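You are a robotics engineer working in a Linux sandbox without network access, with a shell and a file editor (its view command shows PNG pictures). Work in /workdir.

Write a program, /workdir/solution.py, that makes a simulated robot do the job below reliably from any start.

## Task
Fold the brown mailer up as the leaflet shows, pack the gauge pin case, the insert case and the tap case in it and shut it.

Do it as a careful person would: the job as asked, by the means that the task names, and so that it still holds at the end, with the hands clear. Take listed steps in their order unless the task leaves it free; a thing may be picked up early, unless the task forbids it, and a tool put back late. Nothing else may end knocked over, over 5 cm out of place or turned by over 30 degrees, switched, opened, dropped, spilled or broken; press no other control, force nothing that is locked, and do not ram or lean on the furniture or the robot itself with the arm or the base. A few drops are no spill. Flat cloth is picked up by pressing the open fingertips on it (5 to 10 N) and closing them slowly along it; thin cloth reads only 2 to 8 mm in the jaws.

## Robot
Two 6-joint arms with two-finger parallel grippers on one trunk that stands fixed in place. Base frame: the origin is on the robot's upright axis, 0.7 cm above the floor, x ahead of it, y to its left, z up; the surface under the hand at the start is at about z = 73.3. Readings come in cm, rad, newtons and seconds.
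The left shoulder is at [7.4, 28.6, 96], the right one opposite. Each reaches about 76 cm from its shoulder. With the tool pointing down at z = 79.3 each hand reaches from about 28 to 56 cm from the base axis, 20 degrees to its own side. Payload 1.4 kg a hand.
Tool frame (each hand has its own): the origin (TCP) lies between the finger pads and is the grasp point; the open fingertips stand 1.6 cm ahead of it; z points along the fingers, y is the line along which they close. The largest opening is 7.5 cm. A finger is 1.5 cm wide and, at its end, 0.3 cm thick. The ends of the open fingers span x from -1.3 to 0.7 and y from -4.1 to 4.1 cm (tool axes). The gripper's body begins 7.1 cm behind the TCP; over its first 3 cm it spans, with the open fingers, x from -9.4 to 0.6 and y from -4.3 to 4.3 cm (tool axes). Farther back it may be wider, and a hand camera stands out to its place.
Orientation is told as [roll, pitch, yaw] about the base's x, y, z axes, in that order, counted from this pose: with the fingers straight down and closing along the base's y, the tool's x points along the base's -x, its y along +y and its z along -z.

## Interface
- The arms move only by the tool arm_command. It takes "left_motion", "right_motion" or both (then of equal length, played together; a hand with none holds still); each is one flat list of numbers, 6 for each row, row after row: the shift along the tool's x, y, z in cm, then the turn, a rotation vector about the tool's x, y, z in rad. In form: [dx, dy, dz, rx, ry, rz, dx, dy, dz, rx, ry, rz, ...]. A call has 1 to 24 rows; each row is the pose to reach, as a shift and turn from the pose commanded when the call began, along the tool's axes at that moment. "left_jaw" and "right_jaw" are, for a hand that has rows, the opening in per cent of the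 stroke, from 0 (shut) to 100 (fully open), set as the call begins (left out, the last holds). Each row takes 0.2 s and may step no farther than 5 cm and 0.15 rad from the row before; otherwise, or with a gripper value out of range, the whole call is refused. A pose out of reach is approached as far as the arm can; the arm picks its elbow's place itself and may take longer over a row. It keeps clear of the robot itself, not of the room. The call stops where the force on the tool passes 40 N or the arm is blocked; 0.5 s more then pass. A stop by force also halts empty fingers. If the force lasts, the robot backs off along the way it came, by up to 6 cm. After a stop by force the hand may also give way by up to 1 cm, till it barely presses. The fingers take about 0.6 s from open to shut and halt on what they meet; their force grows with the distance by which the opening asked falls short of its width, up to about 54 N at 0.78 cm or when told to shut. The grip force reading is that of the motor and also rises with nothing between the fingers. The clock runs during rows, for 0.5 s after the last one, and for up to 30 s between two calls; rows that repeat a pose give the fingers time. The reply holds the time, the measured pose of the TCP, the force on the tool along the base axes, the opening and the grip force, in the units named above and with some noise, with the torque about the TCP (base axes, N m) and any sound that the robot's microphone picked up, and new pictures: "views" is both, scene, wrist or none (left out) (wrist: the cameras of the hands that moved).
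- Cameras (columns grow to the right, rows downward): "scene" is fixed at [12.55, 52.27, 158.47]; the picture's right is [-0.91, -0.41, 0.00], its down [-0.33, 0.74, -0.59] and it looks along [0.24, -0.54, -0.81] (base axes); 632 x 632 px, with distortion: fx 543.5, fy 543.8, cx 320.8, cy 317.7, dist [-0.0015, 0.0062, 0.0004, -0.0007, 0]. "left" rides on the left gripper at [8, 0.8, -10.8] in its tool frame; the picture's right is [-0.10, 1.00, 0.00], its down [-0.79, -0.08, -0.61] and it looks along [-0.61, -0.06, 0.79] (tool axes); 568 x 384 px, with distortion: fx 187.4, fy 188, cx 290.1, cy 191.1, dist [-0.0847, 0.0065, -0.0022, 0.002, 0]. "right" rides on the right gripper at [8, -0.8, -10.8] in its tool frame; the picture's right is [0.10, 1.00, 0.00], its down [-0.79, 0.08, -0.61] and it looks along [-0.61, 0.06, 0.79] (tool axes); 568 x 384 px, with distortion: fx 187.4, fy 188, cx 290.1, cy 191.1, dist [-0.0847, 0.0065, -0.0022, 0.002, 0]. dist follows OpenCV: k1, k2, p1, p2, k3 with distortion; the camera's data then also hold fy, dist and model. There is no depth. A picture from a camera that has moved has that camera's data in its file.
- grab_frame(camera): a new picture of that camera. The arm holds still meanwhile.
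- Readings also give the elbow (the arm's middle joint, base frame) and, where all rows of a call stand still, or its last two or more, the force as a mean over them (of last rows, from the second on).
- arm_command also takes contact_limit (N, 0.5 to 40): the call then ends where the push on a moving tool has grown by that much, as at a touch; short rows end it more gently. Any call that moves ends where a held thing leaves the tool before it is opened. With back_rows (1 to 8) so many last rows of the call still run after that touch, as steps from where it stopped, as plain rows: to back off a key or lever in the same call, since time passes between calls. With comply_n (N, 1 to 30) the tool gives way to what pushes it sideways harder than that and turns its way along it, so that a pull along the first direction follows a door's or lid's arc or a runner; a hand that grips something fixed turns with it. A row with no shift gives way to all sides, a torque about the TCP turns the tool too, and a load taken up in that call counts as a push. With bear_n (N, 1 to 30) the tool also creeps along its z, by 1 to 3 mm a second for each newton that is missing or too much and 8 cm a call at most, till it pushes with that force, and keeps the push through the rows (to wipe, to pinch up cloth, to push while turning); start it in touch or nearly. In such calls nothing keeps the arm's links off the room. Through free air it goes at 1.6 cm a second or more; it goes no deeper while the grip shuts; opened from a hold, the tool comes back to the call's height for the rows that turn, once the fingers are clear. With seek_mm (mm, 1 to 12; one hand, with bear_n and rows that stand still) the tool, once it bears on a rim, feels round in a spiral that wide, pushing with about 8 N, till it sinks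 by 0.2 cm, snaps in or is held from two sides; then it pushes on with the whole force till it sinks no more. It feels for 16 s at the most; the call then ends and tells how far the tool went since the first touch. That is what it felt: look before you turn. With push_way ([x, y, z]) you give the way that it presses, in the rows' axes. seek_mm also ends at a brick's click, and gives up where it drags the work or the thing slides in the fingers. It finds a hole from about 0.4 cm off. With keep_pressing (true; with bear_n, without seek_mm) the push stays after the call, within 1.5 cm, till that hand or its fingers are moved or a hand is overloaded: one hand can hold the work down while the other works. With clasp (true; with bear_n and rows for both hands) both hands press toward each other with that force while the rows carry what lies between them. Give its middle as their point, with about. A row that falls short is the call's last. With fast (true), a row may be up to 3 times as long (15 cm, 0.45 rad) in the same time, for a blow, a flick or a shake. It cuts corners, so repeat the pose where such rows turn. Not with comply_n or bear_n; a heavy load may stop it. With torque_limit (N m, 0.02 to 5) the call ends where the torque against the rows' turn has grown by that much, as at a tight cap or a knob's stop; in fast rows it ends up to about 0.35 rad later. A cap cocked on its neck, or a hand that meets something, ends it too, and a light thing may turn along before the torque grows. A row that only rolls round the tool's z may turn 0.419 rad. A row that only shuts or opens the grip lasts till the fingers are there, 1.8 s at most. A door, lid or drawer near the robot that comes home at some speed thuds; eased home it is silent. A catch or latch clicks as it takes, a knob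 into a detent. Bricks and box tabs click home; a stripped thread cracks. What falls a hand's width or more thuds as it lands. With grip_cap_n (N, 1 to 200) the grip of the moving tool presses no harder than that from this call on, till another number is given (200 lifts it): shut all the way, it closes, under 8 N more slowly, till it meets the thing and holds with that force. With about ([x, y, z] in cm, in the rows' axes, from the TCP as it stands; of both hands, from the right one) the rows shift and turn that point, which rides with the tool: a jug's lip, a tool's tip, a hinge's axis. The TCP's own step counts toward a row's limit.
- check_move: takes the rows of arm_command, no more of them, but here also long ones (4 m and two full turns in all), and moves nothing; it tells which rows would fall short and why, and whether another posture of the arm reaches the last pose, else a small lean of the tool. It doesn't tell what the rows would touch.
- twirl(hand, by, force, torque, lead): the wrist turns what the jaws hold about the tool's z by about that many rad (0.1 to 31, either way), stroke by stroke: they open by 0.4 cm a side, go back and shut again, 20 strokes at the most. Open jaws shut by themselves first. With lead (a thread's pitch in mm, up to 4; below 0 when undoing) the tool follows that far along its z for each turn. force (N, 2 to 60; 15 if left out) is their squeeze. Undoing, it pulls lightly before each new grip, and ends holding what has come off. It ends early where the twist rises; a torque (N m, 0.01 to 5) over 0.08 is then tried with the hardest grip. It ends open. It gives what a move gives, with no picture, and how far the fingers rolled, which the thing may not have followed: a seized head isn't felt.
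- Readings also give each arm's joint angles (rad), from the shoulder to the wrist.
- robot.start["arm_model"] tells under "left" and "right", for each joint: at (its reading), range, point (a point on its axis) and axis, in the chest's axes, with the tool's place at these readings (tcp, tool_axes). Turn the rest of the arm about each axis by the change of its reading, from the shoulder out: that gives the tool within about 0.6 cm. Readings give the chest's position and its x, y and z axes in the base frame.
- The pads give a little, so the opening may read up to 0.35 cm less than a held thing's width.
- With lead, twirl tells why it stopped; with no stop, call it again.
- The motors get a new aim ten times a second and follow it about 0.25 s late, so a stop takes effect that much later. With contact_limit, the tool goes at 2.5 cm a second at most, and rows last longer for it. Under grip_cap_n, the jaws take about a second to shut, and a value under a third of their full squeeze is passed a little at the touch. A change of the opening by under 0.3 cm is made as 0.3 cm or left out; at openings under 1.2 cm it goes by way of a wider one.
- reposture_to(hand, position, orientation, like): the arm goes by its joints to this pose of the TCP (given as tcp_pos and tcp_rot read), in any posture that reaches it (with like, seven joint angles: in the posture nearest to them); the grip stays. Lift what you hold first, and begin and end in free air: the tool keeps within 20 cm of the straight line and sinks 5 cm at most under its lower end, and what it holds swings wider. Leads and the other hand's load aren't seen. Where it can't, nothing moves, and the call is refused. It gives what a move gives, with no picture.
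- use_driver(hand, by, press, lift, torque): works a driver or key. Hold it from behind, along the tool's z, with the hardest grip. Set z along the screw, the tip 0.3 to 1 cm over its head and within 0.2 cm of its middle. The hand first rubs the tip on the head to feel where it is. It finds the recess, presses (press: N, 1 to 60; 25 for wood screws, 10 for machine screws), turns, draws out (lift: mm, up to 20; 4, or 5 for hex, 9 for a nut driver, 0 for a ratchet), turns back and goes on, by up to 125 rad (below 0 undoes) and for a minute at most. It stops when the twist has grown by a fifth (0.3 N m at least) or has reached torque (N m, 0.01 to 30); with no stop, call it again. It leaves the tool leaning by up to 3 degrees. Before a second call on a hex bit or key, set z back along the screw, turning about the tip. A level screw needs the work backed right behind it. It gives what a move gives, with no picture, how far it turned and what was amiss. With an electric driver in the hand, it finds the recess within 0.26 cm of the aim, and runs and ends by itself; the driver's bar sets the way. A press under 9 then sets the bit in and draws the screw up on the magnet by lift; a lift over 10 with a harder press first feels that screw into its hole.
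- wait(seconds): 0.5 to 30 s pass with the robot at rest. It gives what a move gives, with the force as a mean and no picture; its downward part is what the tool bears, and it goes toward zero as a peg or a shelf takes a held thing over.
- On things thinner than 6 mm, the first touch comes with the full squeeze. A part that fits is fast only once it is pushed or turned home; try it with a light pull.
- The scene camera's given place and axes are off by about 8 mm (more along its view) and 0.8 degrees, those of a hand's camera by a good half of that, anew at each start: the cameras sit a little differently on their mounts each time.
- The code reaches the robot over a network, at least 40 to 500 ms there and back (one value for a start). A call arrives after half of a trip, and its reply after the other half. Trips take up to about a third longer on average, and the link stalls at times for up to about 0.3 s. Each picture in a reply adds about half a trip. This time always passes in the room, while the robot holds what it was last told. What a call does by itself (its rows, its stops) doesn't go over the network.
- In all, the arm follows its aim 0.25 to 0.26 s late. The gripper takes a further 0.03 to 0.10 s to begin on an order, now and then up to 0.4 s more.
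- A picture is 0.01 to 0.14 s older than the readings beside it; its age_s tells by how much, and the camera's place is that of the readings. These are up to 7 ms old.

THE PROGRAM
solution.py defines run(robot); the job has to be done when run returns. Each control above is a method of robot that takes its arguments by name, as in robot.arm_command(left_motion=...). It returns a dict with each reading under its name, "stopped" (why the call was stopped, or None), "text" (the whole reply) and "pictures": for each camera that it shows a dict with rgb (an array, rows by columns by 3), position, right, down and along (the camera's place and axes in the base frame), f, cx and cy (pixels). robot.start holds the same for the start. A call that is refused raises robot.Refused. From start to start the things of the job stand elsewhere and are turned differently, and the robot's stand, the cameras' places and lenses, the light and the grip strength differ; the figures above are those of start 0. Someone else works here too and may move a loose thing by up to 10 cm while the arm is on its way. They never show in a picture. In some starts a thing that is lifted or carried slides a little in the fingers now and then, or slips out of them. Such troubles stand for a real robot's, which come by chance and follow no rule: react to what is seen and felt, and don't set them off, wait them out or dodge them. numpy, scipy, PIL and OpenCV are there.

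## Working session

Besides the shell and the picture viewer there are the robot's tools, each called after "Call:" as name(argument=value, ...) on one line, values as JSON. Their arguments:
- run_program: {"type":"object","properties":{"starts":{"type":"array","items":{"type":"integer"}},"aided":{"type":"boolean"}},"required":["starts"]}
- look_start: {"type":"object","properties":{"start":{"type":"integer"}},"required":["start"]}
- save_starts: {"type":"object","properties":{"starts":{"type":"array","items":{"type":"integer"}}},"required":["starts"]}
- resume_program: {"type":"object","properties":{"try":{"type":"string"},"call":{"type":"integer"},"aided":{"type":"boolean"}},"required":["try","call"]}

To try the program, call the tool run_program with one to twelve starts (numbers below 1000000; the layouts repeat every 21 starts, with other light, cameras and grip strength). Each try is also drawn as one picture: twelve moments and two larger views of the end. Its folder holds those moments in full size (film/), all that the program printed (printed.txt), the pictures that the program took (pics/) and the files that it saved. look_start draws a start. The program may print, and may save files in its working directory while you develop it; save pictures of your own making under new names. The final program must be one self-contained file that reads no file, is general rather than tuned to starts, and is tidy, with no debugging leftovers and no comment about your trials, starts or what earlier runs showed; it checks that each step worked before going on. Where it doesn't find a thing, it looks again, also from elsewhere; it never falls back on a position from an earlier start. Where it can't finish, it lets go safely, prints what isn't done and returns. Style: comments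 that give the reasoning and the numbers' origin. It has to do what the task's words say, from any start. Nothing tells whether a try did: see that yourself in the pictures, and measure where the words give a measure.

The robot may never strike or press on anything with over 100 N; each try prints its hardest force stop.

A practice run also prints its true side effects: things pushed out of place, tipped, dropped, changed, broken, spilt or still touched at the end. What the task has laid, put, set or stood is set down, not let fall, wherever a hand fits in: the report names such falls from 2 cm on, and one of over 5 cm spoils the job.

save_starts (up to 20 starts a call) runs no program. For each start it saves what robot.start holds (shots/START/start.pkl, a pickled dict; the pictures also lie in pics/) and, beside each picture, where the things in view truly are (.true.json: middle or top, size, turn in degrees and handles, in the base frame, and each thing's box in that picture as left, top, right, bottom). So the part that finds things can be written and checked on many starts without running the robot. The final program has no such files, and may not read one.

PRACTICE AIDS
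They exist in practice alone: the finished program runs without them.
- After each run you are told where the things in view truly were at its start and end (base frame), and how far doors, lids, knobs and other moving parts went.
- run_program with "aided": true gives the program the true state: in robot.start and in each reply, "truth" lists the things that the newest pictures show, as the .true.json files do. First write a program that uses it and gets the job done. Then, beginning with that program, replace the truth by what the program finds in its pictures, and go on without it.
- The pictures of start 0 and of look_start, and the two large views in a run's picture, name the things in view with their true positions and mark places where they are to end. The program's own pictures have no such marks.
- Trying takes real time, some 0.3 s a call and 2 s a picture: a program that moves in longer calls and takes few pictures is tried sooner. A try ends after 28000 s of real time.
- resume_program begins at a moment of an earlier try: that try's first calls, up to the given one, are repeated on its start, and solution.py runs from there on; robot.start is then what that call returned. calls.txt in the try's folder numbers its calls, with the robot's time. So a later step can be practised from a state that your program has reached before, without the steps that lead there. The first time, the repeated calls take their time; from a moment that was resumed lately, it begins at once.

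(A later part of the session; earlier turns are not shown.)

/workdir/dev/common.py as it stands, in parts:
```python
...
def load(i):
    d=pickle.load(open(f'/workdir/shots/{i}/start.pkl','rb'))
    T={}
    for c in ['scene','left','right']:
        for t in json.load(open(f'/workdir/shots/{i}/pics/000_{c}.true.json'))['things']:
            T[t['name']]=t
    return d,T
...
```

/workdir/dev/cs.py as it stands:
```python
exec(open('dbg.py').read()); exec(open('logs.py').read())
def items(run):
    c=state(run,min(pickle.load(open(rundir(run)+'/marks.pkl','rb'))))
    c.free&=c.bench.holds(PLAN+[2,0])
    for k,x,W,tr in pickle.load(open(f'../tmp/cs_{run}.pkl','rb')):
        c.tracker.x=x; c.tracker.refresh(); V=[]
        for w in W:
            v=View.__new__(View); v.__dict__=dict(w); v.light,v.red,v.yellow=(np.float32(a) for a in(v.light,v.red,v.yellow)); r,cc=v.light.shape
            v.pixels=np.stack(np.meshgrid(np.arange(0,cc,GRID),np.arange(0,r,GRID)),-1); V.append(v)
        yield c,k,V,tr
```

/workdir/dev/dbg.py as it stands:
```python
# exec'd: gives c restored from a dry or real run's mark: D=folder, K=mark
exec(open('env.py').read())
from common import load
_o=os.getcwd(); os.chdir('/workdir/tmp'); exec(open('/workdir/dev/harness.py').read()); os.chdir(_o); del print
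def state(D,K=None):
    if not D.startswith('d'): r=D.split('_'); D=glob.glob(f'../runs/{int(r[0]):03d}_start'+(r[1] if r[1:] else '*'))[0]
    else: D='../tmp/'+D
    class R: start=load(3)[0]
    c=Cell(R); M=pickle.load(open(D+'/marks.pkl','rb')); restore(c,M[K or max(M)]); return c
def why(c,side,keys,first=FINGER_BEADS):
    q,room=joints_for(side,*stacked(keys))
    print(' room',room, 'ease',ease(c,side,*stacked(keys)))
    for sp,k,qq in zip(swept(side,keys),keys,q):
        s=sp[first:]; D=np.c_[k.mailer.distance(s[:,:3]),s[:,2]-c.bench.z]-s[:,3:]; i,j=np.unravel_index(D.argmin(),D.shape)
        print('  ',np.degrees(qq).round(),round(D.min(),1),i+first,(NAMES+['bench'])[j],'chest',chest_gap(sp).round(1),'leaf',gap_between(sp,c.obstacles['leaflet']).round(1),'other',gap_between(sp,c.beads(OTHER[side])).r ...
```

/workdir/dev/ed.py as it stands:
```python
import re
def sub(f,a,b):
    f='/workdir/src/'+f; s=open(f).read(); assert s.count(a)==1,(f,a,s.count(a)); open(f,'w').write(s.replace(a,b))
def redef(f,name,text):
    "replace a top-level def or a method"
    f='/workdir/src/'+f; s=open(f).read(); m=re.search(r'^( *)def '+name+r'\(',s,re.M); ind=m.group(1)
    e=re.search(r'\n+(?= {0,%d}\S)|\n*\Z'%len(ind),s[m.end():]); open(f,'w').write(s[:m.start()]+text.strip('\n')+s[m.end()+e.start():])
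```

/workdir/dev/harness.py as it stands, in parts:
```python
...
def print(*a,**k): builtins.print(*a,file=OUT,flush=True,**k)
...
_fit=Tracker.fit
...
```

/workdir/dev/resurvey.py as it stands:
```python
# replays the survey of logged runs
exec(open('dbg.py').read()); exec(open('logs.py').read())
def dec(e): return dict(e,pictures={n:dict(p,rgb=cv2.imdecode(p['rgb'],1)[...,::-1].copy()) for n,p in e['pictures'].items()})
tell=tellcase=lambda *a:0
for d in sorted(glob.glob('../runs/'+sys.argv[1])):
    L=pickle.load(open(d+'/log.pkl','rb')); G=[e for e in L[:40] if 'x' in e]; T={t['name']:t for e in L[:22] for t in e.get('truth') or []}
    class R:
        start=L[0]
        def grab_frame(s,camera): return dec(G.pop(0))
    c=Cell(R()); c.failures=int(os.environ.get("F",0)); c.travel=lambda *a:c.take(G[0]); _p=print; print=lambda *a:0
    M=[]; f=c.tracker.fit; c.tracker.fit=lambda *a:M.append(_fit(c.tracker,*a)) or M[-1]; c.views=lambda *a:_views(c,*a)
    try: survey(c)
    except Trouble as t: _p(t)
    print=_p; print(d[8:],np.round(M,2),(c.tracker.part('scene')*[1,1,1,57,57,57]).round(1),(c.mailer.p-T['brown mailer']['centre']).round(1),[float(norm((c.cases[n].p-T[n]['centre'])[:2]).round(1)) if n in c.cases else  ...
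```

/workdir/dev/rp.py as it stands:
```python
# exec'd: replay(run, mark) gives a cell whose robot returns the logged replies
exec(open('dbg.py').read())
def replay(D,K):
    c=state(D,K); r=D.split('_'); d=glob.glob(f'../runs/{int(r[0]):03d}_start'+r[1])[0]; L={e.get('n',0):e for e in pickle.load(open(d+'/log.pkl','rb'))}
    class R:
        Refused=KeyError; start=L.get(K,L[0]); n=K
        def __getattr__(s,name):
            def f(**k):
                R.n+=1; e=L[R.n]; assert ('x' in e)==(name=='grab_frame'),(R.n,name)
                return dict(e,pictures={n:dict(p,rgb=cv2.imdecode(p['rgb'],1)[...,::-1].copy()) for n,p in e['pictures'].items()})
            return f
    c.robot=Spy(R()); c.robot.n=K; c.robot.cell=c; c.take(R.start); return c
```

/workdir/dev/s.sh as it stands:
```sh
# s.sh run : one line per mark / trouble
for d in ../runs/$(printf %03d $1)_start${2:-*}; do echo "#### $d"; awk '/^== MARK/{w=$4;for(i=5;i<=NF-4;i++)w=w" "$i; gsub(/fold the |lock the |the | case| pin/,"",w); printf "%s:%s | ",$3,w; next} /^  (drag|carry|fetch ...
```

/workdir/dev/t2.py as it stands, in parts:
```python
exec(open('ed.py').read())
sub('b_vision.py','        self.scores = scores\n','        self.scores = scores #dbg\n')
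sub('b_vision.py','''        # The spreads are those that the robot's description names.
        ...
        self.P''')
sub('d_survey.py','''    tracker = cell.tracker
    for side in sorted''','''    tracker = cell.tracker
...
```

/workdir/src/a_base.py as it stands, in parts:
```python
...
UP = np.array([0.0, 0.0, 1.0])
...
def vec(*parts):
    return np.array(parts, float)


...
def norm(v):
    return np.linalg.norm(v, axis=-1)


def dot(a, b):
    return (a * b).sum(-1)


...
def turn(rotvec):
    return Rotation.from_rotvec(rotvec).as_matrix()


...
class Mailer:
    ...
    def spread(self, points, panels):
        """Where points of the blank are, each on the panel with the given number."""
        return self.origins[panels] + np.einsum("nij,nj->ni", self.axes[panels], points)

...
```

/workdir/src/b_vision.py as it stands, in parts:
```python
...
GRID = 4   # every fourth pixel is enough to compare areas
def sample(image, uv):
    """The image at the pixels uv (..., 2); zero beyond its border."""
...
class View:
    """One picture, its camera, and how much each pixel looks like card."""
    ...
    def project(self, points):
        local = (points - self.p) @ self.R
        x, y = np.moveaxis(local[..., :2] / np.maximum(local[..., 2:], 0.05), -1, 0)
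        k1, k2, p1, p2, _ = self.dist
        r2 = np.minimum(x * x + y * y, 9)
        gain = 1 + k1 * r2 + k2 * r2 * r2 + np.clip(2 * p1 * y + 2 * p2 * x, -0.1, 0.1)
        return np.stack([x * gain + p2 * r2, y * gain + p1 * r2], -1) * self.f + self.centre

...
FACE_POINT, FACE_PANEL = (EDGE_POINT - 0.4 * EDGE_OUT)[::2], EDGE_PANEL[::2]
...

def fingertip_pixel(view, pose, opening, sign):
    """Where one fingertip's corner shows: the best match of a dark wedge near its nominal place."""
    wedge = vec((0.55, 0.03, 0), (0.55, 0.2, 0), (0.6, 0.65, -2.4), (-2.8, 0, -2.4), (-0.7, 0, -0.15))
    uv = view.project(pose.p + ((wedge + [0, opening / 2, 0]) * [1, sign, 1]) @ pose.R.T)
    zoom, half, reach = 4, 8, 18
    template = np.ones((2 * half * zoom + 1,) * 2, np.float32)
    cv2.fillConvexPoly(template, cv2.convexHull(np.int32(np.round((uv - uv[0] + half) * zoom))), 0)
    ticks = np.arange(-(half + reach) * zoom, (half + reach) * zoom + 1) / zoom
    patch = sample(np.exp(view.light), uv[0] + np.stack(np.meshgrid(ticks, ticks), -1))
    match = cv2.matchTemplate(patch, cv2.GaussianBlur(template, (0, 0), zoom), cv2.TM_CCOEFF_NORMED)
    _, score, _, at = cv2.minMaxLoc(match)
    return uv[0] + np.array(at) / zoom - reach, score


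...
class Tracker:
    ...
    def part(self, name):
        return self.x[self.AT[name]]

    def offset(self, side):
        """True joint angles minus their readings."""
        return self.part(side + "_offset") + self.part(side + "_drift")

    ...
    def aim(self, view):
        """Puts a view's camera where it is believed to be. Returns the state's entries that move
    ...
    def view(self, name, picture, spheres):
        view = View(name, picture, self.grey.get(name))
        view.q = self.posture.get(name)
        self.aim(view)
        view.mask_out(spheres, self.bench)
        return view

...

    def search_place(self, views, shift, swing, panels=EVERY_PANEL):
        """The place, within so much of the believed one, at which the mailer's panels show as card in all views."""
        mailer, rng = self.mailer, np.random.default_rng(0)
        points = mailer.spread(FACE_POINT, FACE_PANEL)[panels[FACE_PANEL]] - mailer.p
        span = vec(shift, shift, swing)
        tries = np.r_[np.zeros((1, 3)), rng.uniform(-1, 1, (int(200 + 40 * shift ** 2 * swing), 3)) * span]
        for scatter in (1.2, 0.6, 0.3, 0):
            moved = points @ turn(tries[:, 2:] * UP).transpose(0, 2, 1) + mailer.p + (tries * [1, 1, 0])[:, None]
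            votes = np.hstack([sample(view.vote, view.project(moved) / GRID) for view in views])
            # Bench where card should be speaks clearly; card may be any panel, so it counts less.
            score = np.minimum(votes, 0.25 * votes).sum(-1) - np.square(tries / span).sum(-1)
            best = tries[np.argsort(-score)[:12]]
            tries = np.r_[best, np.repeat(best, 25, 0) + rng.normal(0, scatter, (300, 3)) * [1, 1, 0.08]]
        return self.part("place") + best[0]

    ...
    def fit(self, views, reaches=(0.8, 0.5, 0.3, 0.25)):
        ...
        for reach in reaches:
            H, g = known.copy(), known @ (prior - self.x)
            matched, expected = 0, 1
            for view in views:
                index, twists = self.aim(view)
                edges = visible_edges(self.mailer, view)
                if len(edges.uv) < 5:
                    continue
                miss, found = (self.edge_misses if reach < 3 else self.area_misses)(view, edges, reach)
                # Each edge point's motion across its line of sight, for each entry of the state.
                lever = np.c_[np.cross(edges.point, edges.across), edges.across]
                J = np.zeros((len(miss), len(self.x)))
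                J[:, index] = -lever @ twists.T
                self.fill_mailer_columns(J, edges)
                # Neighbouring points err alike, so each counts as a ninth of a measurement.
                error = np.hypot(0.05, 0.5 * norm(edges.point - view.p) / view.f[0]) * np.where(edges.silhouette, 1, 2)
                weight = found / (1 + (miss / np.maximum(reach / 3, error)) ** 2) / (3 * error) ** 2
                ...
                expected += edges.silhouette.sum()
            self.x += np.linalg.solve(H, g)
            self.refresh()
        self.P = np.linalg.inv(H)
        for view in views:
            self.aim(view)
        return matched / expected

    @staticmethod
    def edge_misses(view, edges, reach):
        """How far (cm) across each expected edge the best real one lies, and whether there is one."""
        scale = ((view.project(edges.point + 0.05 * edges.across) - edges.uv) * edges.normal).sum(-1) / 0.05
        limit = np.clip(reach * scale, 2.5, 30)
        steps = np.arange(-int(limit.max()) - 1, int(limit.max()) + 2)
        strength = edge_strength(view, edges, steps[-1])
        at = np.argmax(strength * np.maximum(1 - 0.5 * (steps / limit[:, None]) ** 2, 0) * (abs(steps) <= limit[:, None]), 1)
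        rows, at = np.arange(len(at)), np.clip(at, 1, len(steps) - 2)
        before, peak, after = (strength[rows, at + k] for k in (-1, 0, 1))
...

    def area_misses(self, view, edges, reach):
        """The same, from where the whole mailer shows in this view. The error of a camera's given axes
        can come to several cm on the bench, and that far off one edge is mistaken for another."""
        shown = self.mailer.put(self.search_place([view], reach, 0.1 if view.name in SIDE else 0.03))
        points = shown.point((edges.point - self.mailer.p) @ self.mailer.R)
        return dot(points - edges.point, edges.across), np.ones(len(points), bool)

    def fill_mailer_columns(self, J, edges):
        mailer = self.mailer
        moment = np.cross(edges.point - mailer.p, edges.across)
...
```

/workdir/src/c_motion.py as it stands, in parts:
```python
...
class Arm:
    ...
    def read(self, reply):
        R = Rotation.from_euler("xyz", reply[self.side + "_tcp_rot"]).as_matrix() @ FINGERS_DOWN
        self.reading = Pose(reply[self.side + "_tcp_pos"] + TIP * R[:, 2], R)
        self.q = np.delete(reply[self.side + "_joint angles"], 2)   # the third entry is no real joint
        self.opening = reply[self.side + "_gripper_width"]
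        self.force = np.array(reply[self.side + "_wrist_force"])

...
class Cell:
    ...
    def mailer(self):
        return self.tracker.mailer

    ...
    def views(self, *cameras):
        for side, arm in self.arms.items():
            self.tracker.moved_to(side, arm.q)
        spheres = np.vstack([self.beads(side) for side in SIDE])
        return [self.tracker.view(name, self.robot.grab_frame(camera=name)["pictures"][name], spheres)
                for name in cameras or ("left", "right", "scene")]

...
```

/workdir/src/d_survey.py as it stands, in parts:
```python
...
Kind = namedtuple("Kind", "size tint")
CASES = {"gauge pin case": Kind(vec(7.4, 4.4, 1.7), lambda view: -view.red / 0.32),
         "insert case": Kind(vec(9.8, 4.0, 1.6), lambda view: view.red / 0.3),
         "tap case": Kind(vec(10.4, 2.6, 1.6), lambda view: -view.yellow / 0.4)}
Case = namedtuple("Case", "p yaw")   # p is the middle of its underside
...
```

```bash
cd /workdir/dev; cat > /tmp/e.py <<'EOF'
exec(open('ed.py').read())
redef('b_vision.py','search_place','''
    def search_place(self, views, shift, swing, panels):
        """The place, within so much of the believed one, at which the mailer's panels show as card in all views."""
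        points = self.mailer.spread(FACE_POINT, FACE_PANEL)[panels[FACE_PANEL]] - self.mailer.p

        def moved(tries):
            return points @ turn(-tries[:, 2:] * UP) + self.mailer.p + (tries * [1, 1, 0])[:, None]

        return self.part("place") + onto_card(views, moved, vec(shift, shift, swing), vec(1, 1, 0.08))
''')
redef('b_vision.py','area_misses','''
    def area_misses(self, view, edges, reach):
        """The same, by turning the camera till the whole mailer shows as card. The error of its given axes
        can come to several cm on the bench, and that far off one edge is mistaken for another."""
        points = self.mailer.spread(FACE_POINT, FACE_PANEL) - view.p
        step = np.ones(3) / norm(points).mean()
        error = onto_card([view], lambda tries: points @ turn(tries) + view.p, reach * step, step)
        return dot((edges.point - view.p) @ turn(error), edges.across), np.ones(len(edges.point), bool)
''')
sub('b_vision.py','''def fingertip_pixel(''','''def onto_card(views, moved, span, step):
    """The three numbers within a span for which the points moved(numbers) show as card.
    A step of each number moves them by about 1 cm."""
    rng = np.random.default_rng(0)
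    tries = np.r_[np.zeros((1, 3)), rng.uniform(-1, 1, (int(200 + 3.2 * np.prod(span / step)), 3)) * span]
    for scatter in (1.2, 0.6, 0.3, 0):
        points = moved(tries)
        votes = np.hstack([sample(view.vote, view.project(points) / GRID) for view in views])
        # Bench where card should be speaks clearly; card may be any panel, so it counts less.
        score = np.minimum(votes, 0.25 * votes).sum(-1) - np.square(tries / span).sum(-1)
        best = tries[np.argsort(-score)[:12]]
        tries = np.r_[best, np.repeat(best, 25, 0) + rng.normal(0, scatter, (300, 3)) * step]
    return best[0]


def fingertip_pixel(''')
EOF
python3 /tmp/e.py; sed -i "s/^SCH=.*/SCH={'9':(9,*WIDE),'7':(7,*WIDE),'9,4':(9,4,*WIDE),'9,4,2.5':(9,4,2.5,2.5,2,*WIDE[1:]),'9,2.5':(9,2.5,2.5,2,*WIDE[1:])}/" stress.py;  python3 stress.py '062_*' '049_*' '051_*' > /tmp/r1 2>&1 & python3 stress.py '053_*' '059_*' > /tmp/r2 2>&1; wait; cat /tmp/r1 /tmp/r2
```

```text
049_start5 1 {'9': 0.58, '7': 0.63, '9,4': 0.66, '9,4,2.5': 0.84, '9,2.5': 0.84}
049_start7 1 {'9': 0.59, '7': 0.6, '9,4': 0.59, '9,4,2.5': 0.59, '9,2.5': 0.6}
051_start7 2 {'9': 0.61, '7': 0.96, '9,4': 0.61, '9,4,2.5': 0.61, '9,2.5': 0.61}
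062_start105 2 {'9': 0.64, '7': 0.59, '9,4': 0.59, '9,4,2.5': 0.84, '9,2.5': 0.85}
062_start109 1 {'9': 0.58, '7': 0.58, '9,4': 0.59, '9,4,2.5': 0.56, '9,2.5': 0.57}
062_start109 2 {'9': 0.56, '7': 0.59, '9,4': 0.58, '9,4,2.5': 0.58, '9,2.5': 0.58}
062_start110 0 {'9': 0.5, '7': 0.5, '9,4': 0.51, '9,4,2.5': 0.88, '9,2.5': 0.51}
062_start110 2 {'9': 0.49, '7': 0.5, '9,4': 0.5, '9,4,2.5': 0.88, '9,2.5': 0.52}
062_start112 2 {'9': 0.47, '7': 0.58, '9,4': 0.41, '9,4,2.5': 0.45, '9,2.5': 0.46}
9 51 9 0.84
7 51 8 0.85
9,4 51 9 0.838
9,4,2.5 51 5 0.865
9,2.5 51 7 0.852
053_start13 1 {'9': 0.52, '7': 0.55, '9,4': 0.53, '9,4,2.5': 0.53, '9,2.5': 0.53}
053_start16 0 {'9': 0.59, '7': 0.9, '9,4': 0.6, '9,4,2.5': 0.64, '9,2.5': 0.64}
053_start16 1 {'9': 0.44, '7': 0.91, '9,4': 0.43, '9,4,2.5': 0.43, '9,2.5': 0.55}
053_start16 2 {'9': 0.43, '7': 0.88, '9,4': 0.42, '9,4,2.5': 0.47, '9,2.5': 0.47}
059_start19 0 {'9': 0.63, '7': 0.82, '9,4': 0.61, '9,4,2.5': 0.81, '9,2.5': 0.81}
059_start19 2 {'9': 0.67, '7': 0.71, '9,4': 0.72, '9,4,2.5': 0.79, '9,2.5': 0.79}
9 42 6 0.861
7 42 1 0.896
9,4 42 5 0.858
9,4,2.5 42 4 0.87
9,2.5 42 4 0.873
```

```bash
cd /workdir/dev; sed -n '1,/x0,P0=/p' stress.py > /tmp/v.py; cat >> /tmp/v.py <<'EOF'
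    ims=[]
    for v in ALL[0][:2]:
        t.aim(v); pts=t.mailer.spread(FACE_POINT,FACE_PANEL)-v.p; step=np.ones(3)/norm(pts).mean()
        e=onto_card([v],lambda tr:pts@turn(tr)+v.p,9*step,step); print(np.degrees(e))
        vo=cv2.resize(v.vote,v.light.shape[::-1]); im=np.uint8(v.rgb*0.6+ (50+50*vo)[...,None]).copy()
        for P,col in((pts,(255,0,0)),(pts@turn(e),(0,160,0))):
            for u in v.project(P+v.p): cv2.circle(im,tuple(np.int32(u).tolist()),1,col,-1)
        ims.append(im)
    _fit(t,ALL[0][:2],(9,)); print(t.bench.z,t.part('place'),np.degrees(t.offset('left')),np.degrees(t.offset('right')))
    for v,im in zip(ALL[0][:2],ims):
        for u in v.project(t.mailer.spread(FACE_POINT,FACE_PANEL)): cv2.circle(im,tuple(np.int32(u).tolist()),1,(0,0,255),-1)
    OUT=globals().get('OUT',[])+[np.hstack(ims)]
cv2.imwrite('../tmp/a.png',np.vstack(OUT)[...,::-1])
EOF
python3 /tmp/v.py 062_start110 053_start16
```

```text
Traceback (most recent call last):
  File "/tmp/v.py", line 2, in <module>
    exec(open('dbg.py').read()); exec(open('logs.py').read())
    ~~~~^^^^^^^^^^^^^^^^^^^^^^^
  File "<string>", line 3, in <module>
ModuleNotFoundError: No module named 'common'
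```

View /workdir/tmp/a.png

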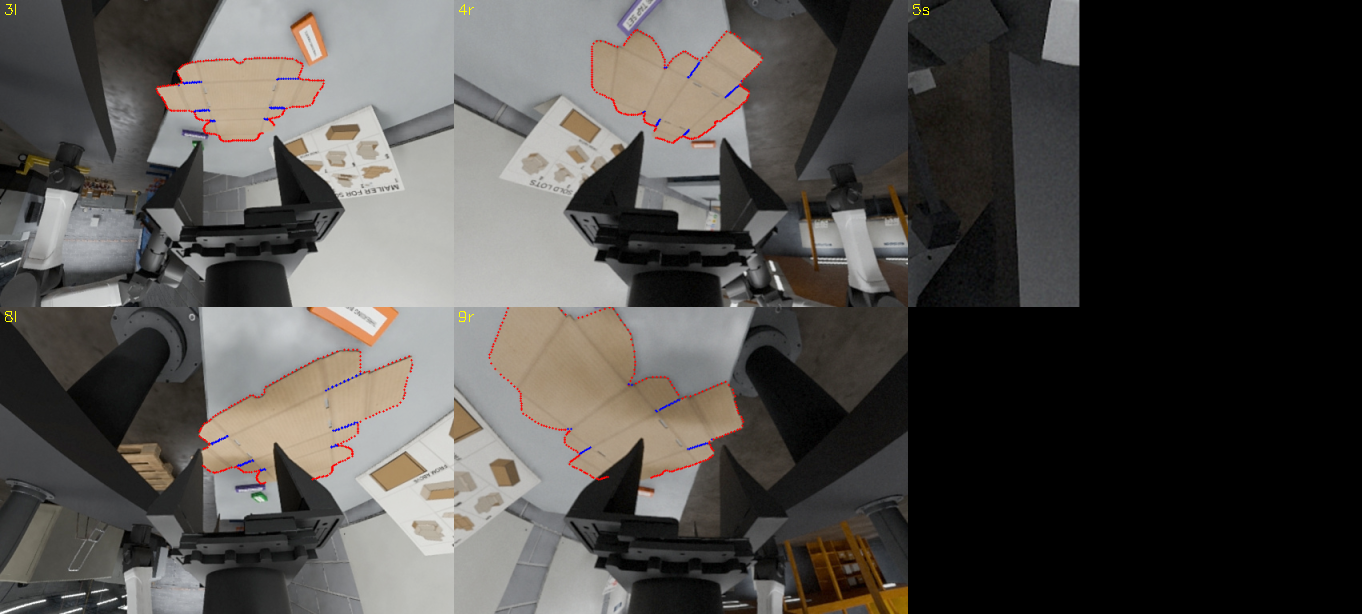

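```bash
cd /workdir/dev; cp /tmp/v.py v.py; python3 v.py 062_start110 053_start16
```

```text
[-0.81  2.7  -0.14]
[ -1.59 -10.9   -0.63]
73.98459639075836 [39.01  9.18  0.46] [ 0.06  0.35 -0.    1.05 -0.52  2.62] [ 0.54 -0.81 -0.71 -5.59  4.11 -3.75]Traceback (most recent call last):
  File "/workdir/dev/v.py", line 31, in <module>
    OUT=globals().get('OUT',[])+[np.hstack(ims)]
        ~~~~~~~~~~~~~~~~~~~~~~~^~~~~~~~~~~~~~~~~
TypeError: unsupported operand type(s) for +: '_io.TextIOWrapper' and 'list'
```

View /workdir/tmp/a.png

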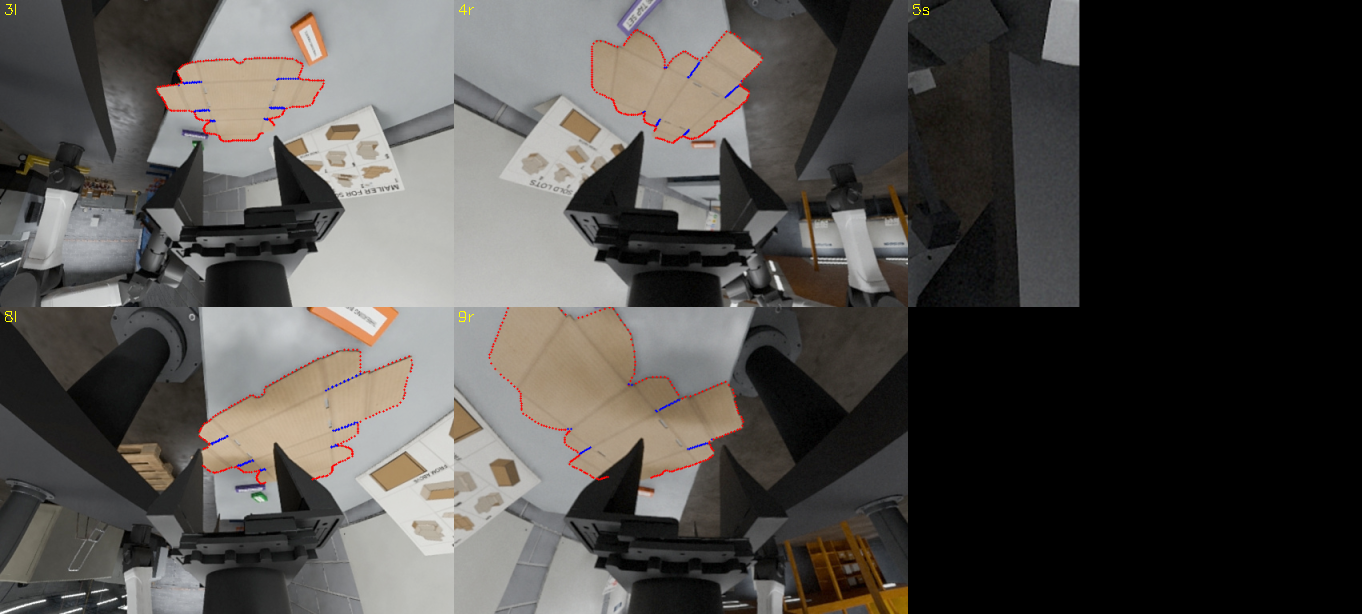

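```bash
cd /workdir/dev; sed -i "s/OUT/PICS/g" v.py; python3 v.py 062_start110 053_start16 && echo ok
```

```text
[-0.81  2.7  -0.14]
[ -1.59 -10.9   -0.63]
73.98459639075836 [39.01  9.18  0.46] [ 0.06  0.35 -0.    1.05 -0.52  2.62] [ 0.54 -0.81 -0.71 -5.59  4.11 -3.75]
[-7.8   3.09  9.74]
[ 0.65  0.68 -0.57]
73.56110941724455 [47.61  3.22  3.71] [-2.15 -0.48 -0.87 -1.54 -4.06  9.39] [-0.66 -0.2   0.62  0.53 -0.21  0.6 ]
ok
```

View /workdir/tmp/a.png

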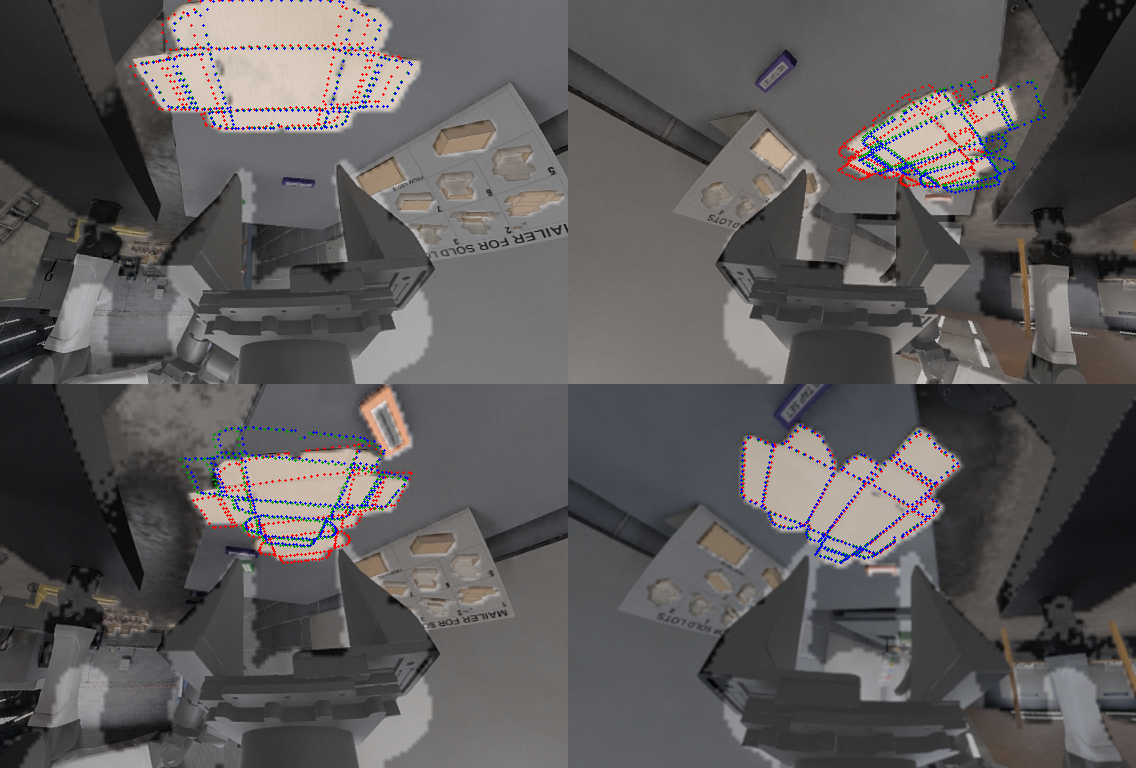

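```bash
cd /workdir/dev; cat > /tmp/e.py <<'EOF'
exec(open('ed.py').read())
redef('b_vision.py','search_place','''
    def search_place(self, views, shift, swing, panels):
        """The place, within so much of the believed one, at which the mailer's panels show as card in all views."""
        points = self.mailer.spread(FACE_POINT, FACE_PANEL)[panels[FACE_PANEL]] - self.mailer.p

        def rate(tries):
            moved = points @ turn(-tries[:, 2:] * UP) + self.mailer.p + (tries * [1, 1, 0])[:, None]
            votes = np.hstack([sample(view.vote, view.project(moved) / GRID) for view in views])
            # Bench where card should be speaks clearly; card may be any panel, so it counts less.
            return np.minimum(votes, 0.25 * votes).sum(-1)

        return self.part("place") + best_within(rate, vec(shift, shift, swing), vec(1, 1, 0.08))
''')
redef('b_vision.py','area_misses','''
    def outline_misses(view, edges, reach):
        """The same, by turning the camera till the whole outline has card inside and none outside. The error
        of its given axes can come to several cm on the bench, and that far off one edge is taken for another."""
        points = (edges.point - view.p + vec(-0.8, 0.8)[:, None, None] * edges.across)[:, None, edges.silhouette]

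        def rate(tries):
            inner, outer = sample(view.vote, view.project(points @ turn(tries) + view.p) / GRID)
            return (inner - outer).sum(-1)

        step = np.ones(3) / norm(edges.point - view.p).mean()
        error = turn(best_within(rate, reach * step, step))
        return dot((edges.point - view.p) @ error, edges.across), edges.silhouette
''')
sub('b_vision.py','''    def outline_misses(''','''    @staticmethod
    def outline_misses(''')
sub('b_vision.py','self.area_misses','self.outline_misses')
redef('b_vision.py','onto_card','''def best_within(rate, span, step):
    """The three numbers within a span that rate best. A step of each makes a difference of about 1 cm."""
    rng = np.random.default_rng(0)
    tries = np.r_[np.zeros((1, 3)), rng.uniform(-1, 1, (int(200 + 3.2 * np.prod(span / step)), 3)) * span]
    for scatter in (1.2, 0.6, 0.3, 0):
        best = tries[np.argsort(np.square(tries / span).sum(-1) - rate(tries))[:12]]
        tries = np.r_[best, np.repeat(best, 25, 0) + rng.normal(0, scatter, (300, 3)) * step]
    return best[0]
''')
EOF
python3 /tmp/e.py; python3 stress.py '062_*' '049_*' '051_*' > /tmp/r1 2>&1 & python3 stress.py '053_*' '059_*' > /tmp/r2 2>&1; wait; cat /tmp/r1 /tmp/r2
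```

```text
9 51 0 0.902
7 51 0 0.902
9,4 51 0 0.902
9,4,2.5 51 0 0.902
9,2.5 51 0 0.902
9 42 0 0.906
7 42 0 0.907
9,4 42 0 0.907
9,4,2.5 42 0 0.907
9,2.5 42 0 0.907
```

```bash
cd /workdir/dev; (python3 resurvey.py '049_*'; python3 resurvey.py '051_*';python3 resurvey.py '062_*') 2>&1 | cut -c1-170 > /tmp/r1 & (python3 resurvey.py '053_*'; python3 resurvey.py '059_*') 2>&1 | cut -c1-170 >/tmp/r2; wait; cat /tmp/r1 /tmp/r2 | sed 's/\] \[[^]]*\] \[[^]]*\]/]/;s/_start/_/'; sh s.sh 62 107
```

```text
049_0 [0.9  0.93 0.95 0.95 0.95 0.79] [1.9, 1.3, 1.6] 67.0
049_11 [0.84 0.89 0.86 0.93 0.96 0.97] [0.7, 0.5, 0.7] 80.0
049_5 [0.86 0.86 0.89 0.91 0.97 0.97] [0.8, 1.0, 0.8] 80.0
049_7 [0.96 0.94 0.96 0.97 0.97 0.96] [0.9, 0.5, 1.2] 62.0
051_1 [0.93 0.91 0.93 0.95 0.96 0.99] [0.2, 0.5, 0.2] 69.0
051_2 [0.84 0.85 0.93 0.98 0.96 0.77] [0.5, 0.4, 0.5] 73.0
051_4 [0.91 0.84 0.88 0.99 0.98 0.95] [2.3, 1.7, 2.0] 61.0
051_7 [0.96 0.95 0.96 0.97 0.96 0.96] [0.9, 0.6, 1.2] 62.0
051_9 [0.98 0.93 0.94 0.96 0.98 0.98] [1.6, 0.8, 1.3] 58.0
062_104 [0.96 0.95 0.97 0.97 0.91 0.97] [0.8, 0.7, 0.6] 75.0
062_105 [0.85 0.91 0.94 0.96 0.95 0.82] [1.7, 1.0, 2.0] 67.0
062_107 [0.84 0.79 0.91 0.94 0.96 0.73] [0.5, 0.6, 0.5] 72.0
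062_108 [0.87 0.94 0.95 0.95 0.97 0.93] [0.5, 0.6, 0.4] 76.0
062_109 [0.87 0.84 0.88 0.99 0.97 0.97] [1.8, 1.3, 2.1] 60.0
062_110 [0.89 0.92 0.93 0.94 0.97 0.97] [0.6, 0.8, 1.1] 80.0
062_112 [0.95 0.97 0.97 0.98 0.97 0.94] [1.2, 0.3, 1.4] 62.0
062_114 [0.95 0.91 0.95 0.97 0.94 0.98] [1.4, 0.8, 1.2] 58.0
053_10 [0.95 0.97 0.93 0.97 0.97 0.97] [0.9, 1.4, 0.9] 69.0
053_12 [0.94 0.92 0.93 0.97 0.94 0.96] [1.0, 0.6, 0.6] 71.0
053_13 [0.91 0.92 0.93 0.98 0.98 0.89] [1.6, 0.5, 1.8] 61.0
053_15 [0.94 0.92 0.92 0.95 0.94 0.93] [1.1, 2.1, 1.2] 75.0
053_16 [0.9  0.78 0.84 0.97 0.83 0.84] [1.3, 1.6, 1.5] 69.0
053_17 [0.91 0.9  0.92 0.94 0.92 0.96] [0.9, 1.6, 0.9] 68.0
053_6 [0.94 0.96 0.95 0.97 0.96 0.95] [0.3, 0.1, 0.1] 66.0
053_8 [0.83 0.78 0.86 0.85 0.92 0.97] [1.6, None, 1.9] 75.0
059_1 [0.94 0.91 0.93 0.96 0.95 0.99] [0.3, 0.6, 0.2] 69.0
059_10 [0.94 0.97 0.92 0.97 0.96 0.97] [0.9, 1.4, 0.9] 69.0
059_15 [0.95 0.91 0.93 0.96 0.95 0.94] [1.1, 2.1, 1.2] 75.0
059_18 [0.92 0.95 0.95 0.96 0.94 0.93] [1.1, None, 0.9] 68.0
059_19 [0.81 0.85 0.82 0.93 0.88 0.95] [0.6, 0.4, 0.3] 96.0
059_8 [0.83 0.75 0.87 0.82 0.91 0.97] [1.5, None, 1.6] 75.0
#### ../runs/062_start107
21:find mailer | 
  !! 41 stopped in row 2 (left hand): the held thing left the tool; the commanded pose is now the measured one
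   pry the front wall up: the left hand was stopped <pry, follow]
73:front wall | carry 169:back wall | carry 232:left front ear | 275:left back ear | 312:right front ear | 400:right back ear | 
  !! 477 stopped in row 4 (left hand): the held thing left the tool; the commanded pose is now the measured one
  !! 483 None heard: click, click
491:left side wall | 
  !! 528 None heard: click, click
536:right side wall | 580:pack gauge | carry 638:pack insert | carry 
   pack the insert case: the way to the insert case is no longer free <pack]
   pack the insert case: the tap case is not to be seen <pack, inspect, must_see]
carry 749:left lid wing | carry 794:right lid wing | carry 863:tuck flap | 
      8    shut the lid: the tap case is not to be seen <shut_lid, tidy, inspect, must_see]
   GAVE UP shut the lid955:end | 
```

```bash
cd /workdir/dev; awk '/MARK.*lock the right/{p=1} p' ../runs/062_start107/out.txt | cut -c1-190 | head -75
```

```text
== MARK 536 lock the right side wall t 882.0 cpu 41
  pack {'name': 'gauge pin case', 'slant': 33, 'side': 'right', 'yaw': -90}
  pick gauge pin case right {'slant': 33, 'flip': 3.141592653589793, 'tilt': 0, 'room': 2.6}
  cs 542 gauge 0.76 [ 54.9 -36.9] 172 | [54.1, -37.2, 74.1] 171.0 0
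    549 r gripped 16.7 at [41.  11.4  0.4] err [-0.   0.1 -0. ] [-0.  0.  0.] F [0. 2. 4.] T [-14.  13.  -0.] w 4.39
    564 r low at [5.3 0.5 1.9] err [ 0.   0.1 -0.4] [-0. -0. -0.] F [-6.  6. -3.] T [ -1. -10.  -9.] w 4.39
    568 r down at [5.4 0.4 1.2] err [ 0.1  0.  -0. ] [-0. -0. -0.] F [-2.  0.  4.] T [-21.   7.   4.] w 4.39
  inspect left {'height': 25, 'roll': 150}
  in 580  gau [5.5 0.1] 90 ([5.4 0.1] 90) ins [-22.7  -2. ] 52 tap [ 48.2 -10.2] 60
== MARK 580 pack the gauge pin case t 957.5 cpu 42
  carry left {'lift': 1.5, 'slant': 75, 'along': -4, 'camera': -1} [  42.      4.   -100.01] goal [  42.      4.   -100.01]
    590 l carried at [-5.2 -5.2  3.4] err [ 0.  -0.1  0. ] [-0. -0.  0.] F [ 0. -1.  2.] T [ 3. -1.  4.] w 0.26
  >> 596 carried 0.84 [42.   3.9 73.5] -100 | 42.0 3.7 73.4 -100.0 0 FW=90/90 BW=89/90 RFE=90/90 RBE=90/90? ROW=89/90? RWT=86/89 RIW=93/90 RLW=-7/-7? LFE=88/90? LBE=89/90? LOW=89/90 LWT=86/9
  pack {'name': 'insert case', 'slant': 10, 'side': 'right', 'yaw': 0}
  pick insert case right {'slant': 10, 'flip': 3.141592653589793, 'tilt': 0, 'room': 2.6}
  cs 601 inser 0.37 [ 34.1 -44.2] 153 | [40.3, 26.2, 74.1] 143.0 0
  cs 603 inser 0.37 [ 34.3 -44.4] 153 | [40.3, 26.2, 74.1] 143.0 0
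    609 r gripped 16.5 at [48.8  0.2  0. ] err [-0.1 -0.3 -0.2] [-0. -0. -0.] F [-1. -2.  2.] T [1. 3. 5.] w 2.57
    627 r low at [-2.3  2.3  2.1] err [-0.  -0.1  0.1] [-0. -0.  0.] F [ 3. -3.  1.] T [ 3. -2. -7.] w 2.57
    628 r down at [-2.4  2.4  1.3] err [-0.1 -0.   0.3] [-0.  0.  0.] F [-1.  0.  3.] T [-3. -6. -5.] w 2.57
  inspect left {'height': 25, 'roll': 0}
  in 638  gau [5.5 0.1] 90 ([5.6 0.2] 89) ins [-21.9  -5.6] 63 tap [-2.4  2.2] 0
== MARK 638 pack the insert case t 1049.8 cpu 45
  >> 643 recovered 0.81 [42.   4.  73.5] -99 | 42.0 3.7 73.4 -100.0 0 FW=90/90 BW=89/90? RFE=90/90? RBE=90/90? ROW=88/90 RWT=86/89 RIW=94/90 RLW=-7/-7 LFE=88/90? LBE=89/90? LOW=89/90 LWT=86/
  carry left {'lift': 1.5, 'slant': 75, 'along': -4, 'camera': -1} [ 42.     4.   -70.01] goal [ 42.     4.   -70.01]
    656 l carried at [-1.  -6.9  3.5] err [-0.  -0.3  0.1] [-1.  0.  1.] F [-2.  0.  2.] T [  5. -13. -14.] w 0.26
  >> 662 carried 0.86 [41.8  4.2 73.5] -69 | 41.8 4.0 73.4 -70.0 0 FW=90/91 BW=89/90 RFE=90/90 RBE=90/90? ROW=88/90? RWT=86/89 RIW=94/90 RLW=-7/-7? LFE=88/90? LBE=89/90? LOW=89/90 LWT=86/91 
  pack {'name': 'insert case', 'slant': 10, 'side': 'left', 'yaw': 180}
pack the insert case: the way to the insert case is no longer free
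TROUBLE 7 ['carry_out', 'pack']
  >> 667 recovered 0.79 [41.8  4.3 73.5] -69 | 41.8 4.0 73.4 -70.0 0 FW=90/91 BW=89/90 RFE=90/90 RBE=90/90? ROW=88/90 RWT=86/89 RIW=94/90? RLW=-7/-7 LFE=88/90? LBE=89/90? LOW=89/90 LWT=86/91
  pack {'name': 'insert case', 'slant': 38, 'side': 'left', 'yaw': 180}
  pick insert case left {'slant': 38, 'flip': 3.141592653589793, 'tilt': 0, 'room': 2.6}
  cs 669 inser 0.72 [39.3 26.7] 143 | [40.3, 26.2, 74.1] 143.0 0
    676 l gripped 17.2 at [-21.9   5.7   0.6] err [0.1 0.1 0.1] [ 1. -0. -0.] F [ 0. -1.  2.] T [-2.  1. -3.] w 3.96
    692 l low at [-1.9  2.3  2.9] err [ 0.4 -0.1  0.6] [ 0. -1. -0.] F [-5. -6.  6.] T [ 0. 15. 14.] w 3.96
    697 l down at [-1.   3.6  2.7] err [1.3 1.2 1.5] [ 3. -4. -0.] F [-4. -5. 13.] T [-26.  11.  -6.] w 3.99
  inspect right {'height': 25, 'roll': 30}
pack the insert case: the tap case is not to be seen
TROUBLE 13 ['carry_out', 'pack', 'inspect', 'must_see']
  >> 710 recovered 0.79 [43.2  3.9 73.5] -70 | 43.2 3.7 73.4 -71.0 0 FW=91/91 BW=89/89 RFE=90/90? RBE=90/90? ROW=88/90 RWT=86/89 RIW=94/90 RLW=-7/-7 LFE=88/90? LBE=89/90? LOW=89/90 LWT=86/91
  carry left {'lift': 1.5, 'slant': 75, 'along': -4, 'camera': -1} [ 42.    12.   -90.01] goal [ 42.    12.   -90.01]
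    723 l carried at [-14.2  -2.1   3.3] err [-0.6 -0.2 -0.1] [-1.  1. -0.] F [ 1. -1.  3.] T [13. 27.  2.] w 0.23
  >> 729 carried 0.86 [41.6 12.1 73.5] -90 | 41.8 11.8 73.4 -91.0 0 FW=91/91 BW=89/90 RFE=90/90 RBE=90/90? ROW=88/90? RWT=86/89 RIW=94/90 RLW=-7/-7? LFE=88/90? LBE=89/90? LOW=89/90 LWT=86/91
  wing left {'side': 'left', 'lean': 42}
    742 l top at [-5.   3.8 11.9] err [ 0.3 -0.5 -0.2] [-2. -0. -1.] F [-2. -5. 13.] T [ 13.  -5. -14.] w 0.2
  >> 749 0.79 [42.  12.4 73.5] -87 | 42.1 12.1 73.4 -88.0 0 FW=91/91 BW=89/89 TF=-3/-1 RFE=90/90? RBE=90/90? ROW=88/90? RWT=86/89 RIW=94/90 RLW=-7/-7 LFE=88/90 LBE=89/90? LOW=89/90 LWT=86/91
== MARK 749 fold the left lid wing t 1237.8 cpu 52
  carry left {'lift': 1.5, 'slant': 75, 'along': -4, 'camera': -1} [ 34.     0.   -70.01] goal [ 34.     0.   -70.01]
    764 l carried at [  9.4 -15.    3.4] err [-0.3 -0.1 -0. ] [-0.  0.  0.] F [-2.  0.  5.] T [ 11. -31.  -0.] w 0.23
  >> 770 carried 0.85 [34.1  0.4 73.5] -69 | 34.1 0.4 73.4 -70.0 0 FW=91/90 BW=89/90 RFE=90/90 RBE=90/90? ROW=88/90? RWT=86/89 RIW=94/90 RLW=-7/-7? LFE=88/90? LBE=89/90? LOW=89/90 LWT=86/91 
  wing right {'side': 'right', 'lean': 42}
    787 r top at [ 5.1  3.7 11.8] err [-0.2 -0.6 -0.3] [-2.  1.  0.] F [ 4. -5. 13.] T [29.  3. 15.] w 0.2
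  >> 794 0.81 [33.9  0.8 73.5] -71 | 33.9 0.5 73.4 -72.0 0 FW=91/90 BW=89/89 TF=-6/-1 RFE=90/90? RBE=90/90? ROW=88/90 RWT=86/89 RIW=94/90 RLW=92/92 LFE=88/90? LBE=89/90? LOW=89/90? LWT=86/91
== MARK 794 fold the right lid wing t 1327.9 cpu 54
  carry left {'lift': 1.5, 'slant': 75, 'along': -4, 'camera': -1} [ 40.   8. -50.] goal [ 40.   8. -50.]
    810 l carried at [-7.   1.5  3.3] err [-0.3 -0.3 -0.1] [-1.  0.  0.] F [-0. -2.  2.] T [  9. -10.  -6.] w 0.23
  >> 816 carried 0.85 [39.8  7.5 73.5] -50 | 39.9 7.3 73.4 -51.0 0 FW=91/91 BW=89/90 TF=-4/-1 RFE=90/90 RBE=90/90? ROW=88/90? RWT=86/89 RIW=94/90 RLW=92/92? LFE=88/90? LBE=89/90? LOW=89/90 L
  tuck {'side': 'left', 'sway': 48, 'slant': 56, 'held': Grasp(panel='front wall', along=5.0, slant=45, camera=1)}
    853 l top at [-4.1 10.5 14. ] err [ 0.  -0.1  0.5] [ 1. -0. -0.] F [-0. -1.  5.] T [-8. 16. -4.] w 0.2
  >> 863 0.83 [40.   7.3 73.5] -49 | 40.1 7.3 73.4 -51.0 0 FW=90/90 BW=89/91 LID=-6/-8 TF=68/68 RFE=90/90 RBE=90/90? ROW=88/90 RWT=86/89 RIW=94/90 RLW=92/92 LFE=88/90? LBE=89/90? LOW=89/90? 
== MARK 863 fold the tuck flap t 1441.8 cpu 63
  inspect right {'height': 25, 'roll': 0}
shut the lid: the tap case is not to be seen
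TROUBLE 16 ['carry_out', 'shut_lid', 'tidy', 'inspect', 'must_see']
  >> 878 recovered 0.83 [40.   7.6 73.5] -50 | 40.1 7.3 73.4 -51.0 0 FW=89/90 BW=89/91 LID=-4/-8 TF=68/68 RFE=90/90 RBE=90/90? ROW=88/90 RWT=86/89 RIW=94/90 RLW=92/93 LFE=88/90? LBE=89/90? L
  inspect right {'height': 25, 'roll': 0}
shut the lid: the tap case is not to be seen
TROUBLE 16 ['carry_out', 'shut_lid', 'tidy', 'inspect', 'must_see']
  >> 891 recovered 0.83 [40.   7.6 73.5] -50 | 40.1 7.3 73.4 -51.0 0 FW=89/90 BW=89/91 LID=-4/-8 TF=68/68 RFE=90/90 RBE=90/90? ROW=89/90 RWT=86/89 RIW=94/90 RLW=92/93 LFE=88/90? LBE=89/90? L
  inspect right {'height': 25, 'roll': 180}
shut the lid: the tap case is not to be seen
TROUBLE 16 ['carry_out', 'shut_lid', 'tidy', 'inspect', 'must_see']
  >> 902 recovered 0.79 [40.   7.6 73.5] -50 | 40.1 7.3 73.4 -51.0 0 FW=89/90 BW=89/91 LID=-5/-8 TF=70/68 RFE=90/90 RBE=90/90? ROW=89/90 RWT=86/89 RIW=94/90 RLW=92/93 LFE=88/90? LBE=89/90? L
  inspect right {'height': 25, 'roll': 180}
```

```bash
cd /workdir/dev; grep -n "cs .*inser" ../runs/062_start107/out.txt | head; cat cst.py; cat > col.py <<'EOF'
exec(open('rp.py').read())
c=replay('62_107',580)
L={e.get('n',0):e for e in pickle.load(open('../runs/062_start107/log.pkl','rb'))}
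ims=[]
for n in (542,601,669):
    e=L[n]; (name,p),=e['pictures'].items(); v=View(name,dict(p,rgb=cv2.imdecode(p['rgb'],1)[...,::-1].copy()),c.tracker.grey[name])
    ims.append(np.hstack([v.rgb,np.uint8(np.clip(np.dstack([v.red/.3,-v.red/.32,-v.yellow/.4]),0,1)*255)]))
    for nm,m in (('green',v.red<-.25),('purple',v.yellow<-.3),('orange',v.red>.35)):
        m&=v.light>3
        if m.sum()>50: print(n,nm,m.sum(),np.percentile(v.red[m],[10,50,90]).round(2),np.percentile(v.yellow[m],[10,50,90]).round(2))
cv2.imwrite('../tmp/a.png',cv2.resize(np.vstack(ims)[...,::-1],None,fx=.7,fy=.7))
EOF
python3 col.py
```

```text
9:  cs 21 inser 0.46 [35.4 30.2] 162 | [35.9, 30.4, 74.1] 159.0 0
68:  cs 318 inser 0.35 [ 46.2 -25.9] 31 | [39.3, 29.3, 74.1] 160.0 0
72:  cs 332 inser 0.34 [ 39.9 -37.7] 169 | [39.3, 29.3, 74.1] 160.0 0
128:  cs 601 inser 0.37 [ 34.1 -44.2] 153 | [40.3, 26.2, 74.1] 143.0 0
129:  cs 603 inser 0.37 [ 34.3 -44.4] 153 | [40.3, 26.2, 74.1] 143.0 0
146:  cs 669 inser 0.72 [39.3 26.7] 143 | [40.3, 26.2, 74.1] 143.0 0
exec(open('cs.py').read())
from multiprocessing import Pool
def one(run):
    out=[]; rng=np.random.default_rng(1)
    for c,k,V,tr in items(run):
        for n,(p,y,fresh) in tr.items():
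            box=in_box(c.mailer,p); near=len(V)==1 and norm(V[0].p-p)<27 and norm(V[0].project(p)-V[0].centre)<170
            kind='box'+str(len(V)) if box else 'near' if near else 'far'
            if kind=='box1' or kind=='far' and len(V)==1 and V[0].p[2]<c.bench.z+23.5: continue
            for moved in (0,1):
                c.inside={}; c.cases={n:Case(p+unit(rng.normal(0,1,3)*[1,1,0])*(0.6,3 if box else 9)[moved],y)}
                ok=find_case(c,V,n); d=(c.cases[n].p-p)@turn(y*UP)
                out.append((kind,moved,run,k,n[:3],ok,round(d[0],1),round(d[1],1),round(np.degrees(wrap(2*(c.cases[n].yaw-y))/2)),round(c.cmatch,2)))
    return out
if __name__=='__main__':
    R=sum(Pool(2).map(one,[f[10:-4] for f in sorted(glob.glob('../tmp/cs_*.pkl')) if '053_10' not in f]),[])
    for kind,tol in(('near',1.6),('box3',1.0),('far',2.8)):
      for moved in(0,1):
        S=[r for r in R if r[:2]==(kind,moved)]; bad=[r for r in S if r[5] and(np.hypot(r[6],r[7])>tol or abs(r[8])>(25 if kind=='far' else 10))]
        print(kind,moved,len(S),'missed',sum(not r[5] for r in S),'wrong',len(bad),'match',np.percentile([r[9] for r in S if r[5]],[0,10,50]),*[' '.join(map(str,r[2:5]+r[6:]))+';' for r in bad[:14*(kind=='far')]])
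542 green 2553 [-1.31 -1.03 -0.36] [0.3  0.9  1.09]
542 purple 207 [-0.42 -0.33 -0.23] [-0.39 -0.35 -0.32]
601 green 1086 [-0.44 -0.34 -0.26] [-0.38 -0.33 -0.28]
601 purple 3203 [-0.4   0.22  0.32] [-0.77 -0.56 -0.32]
601 orange 144 [0.4  0.54 0.63] [0.23 0.44 0.56]
669 green 234 [-0.34 -0.29 -0.26] [-0.39 -0.34 -0.29]
669 purple 383 [-0.33 -0.25 -0.16] [-0.4  -0.34 -0.31]
669 orange 3995 [0.42 0.7  0.81] [0.27 1.41 1.88]
```

```bash
cd /workdir/dev; (time python3 cst.py) 2>&1 | cut -c1-400; cat > /tmp/e.py <<'EOF'
exec(open('ed.py').read())
sub('d_survey.py','''lambda view: -view.red / 0.32),''','''lambda view: np.minimum(-view.red / 0.32, 1 + view.yellow / 0.2)),''')
sub('d_survey.py','''lambda view: view.red / 0.3),''','''lambda view: (view.red + np.minimum(view.yellow, 0)) / 0.3),''')
sub('d_survey.py','''lambda view: -view.yellow / 0.4)}''','''lambda view: (np.minimum(view.red, 0) - view.yellow) / 0.4)}''')
sub('d_survey.py','''np.minimum(-view.red / 0.32, 1 + view.yellow / 0.2)''','''(np.minimum(view.yellow, 0) - view.red) / 0.32''')
EOF
python3 /tmp/e.py; python3 cst.py | cut -c1-400
```

```text
near 0 96 missed 0 wrong 0 match [0.48 0.66 0.73]
near 1 96 missed 0 wrong 0 match [0.46 0.64 0.71]
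box3 0 83 missed 1 wrong 7 match [0.3  0.36 0.52]
box3 1 83 missed 1 wrong 7 match [0.28 0.33 0.51]
far 0 134 missed 17 wrong 0 match [0.21 0.28 0.56]
far 1 134 missed 24 wrong 0 match [0.2  0.27 0.55]

real	0m40.520s
user	1m4.844s
sys	0m0.654s
near 0 96 missed 0 wrong 0 match [0.49 0.69 0.74]
near 1 96 missed 0 wrong 0 match [0.47 0.67 0.72]
box3 0 83 missed 1 wrong 7 match [0.26 0.36 0.52]
box3 1 83 missed 2 wrong 9 match [0.29 0.34 0.51]
far 0 134 missed 17 wrong 1 match [0.21 0.29 0.57] 053_15 419 gau 0.7 0.1 -90 0.33;
far 1 134 missed 20 wrong 0 match [0.2  0.27 0.55]
```

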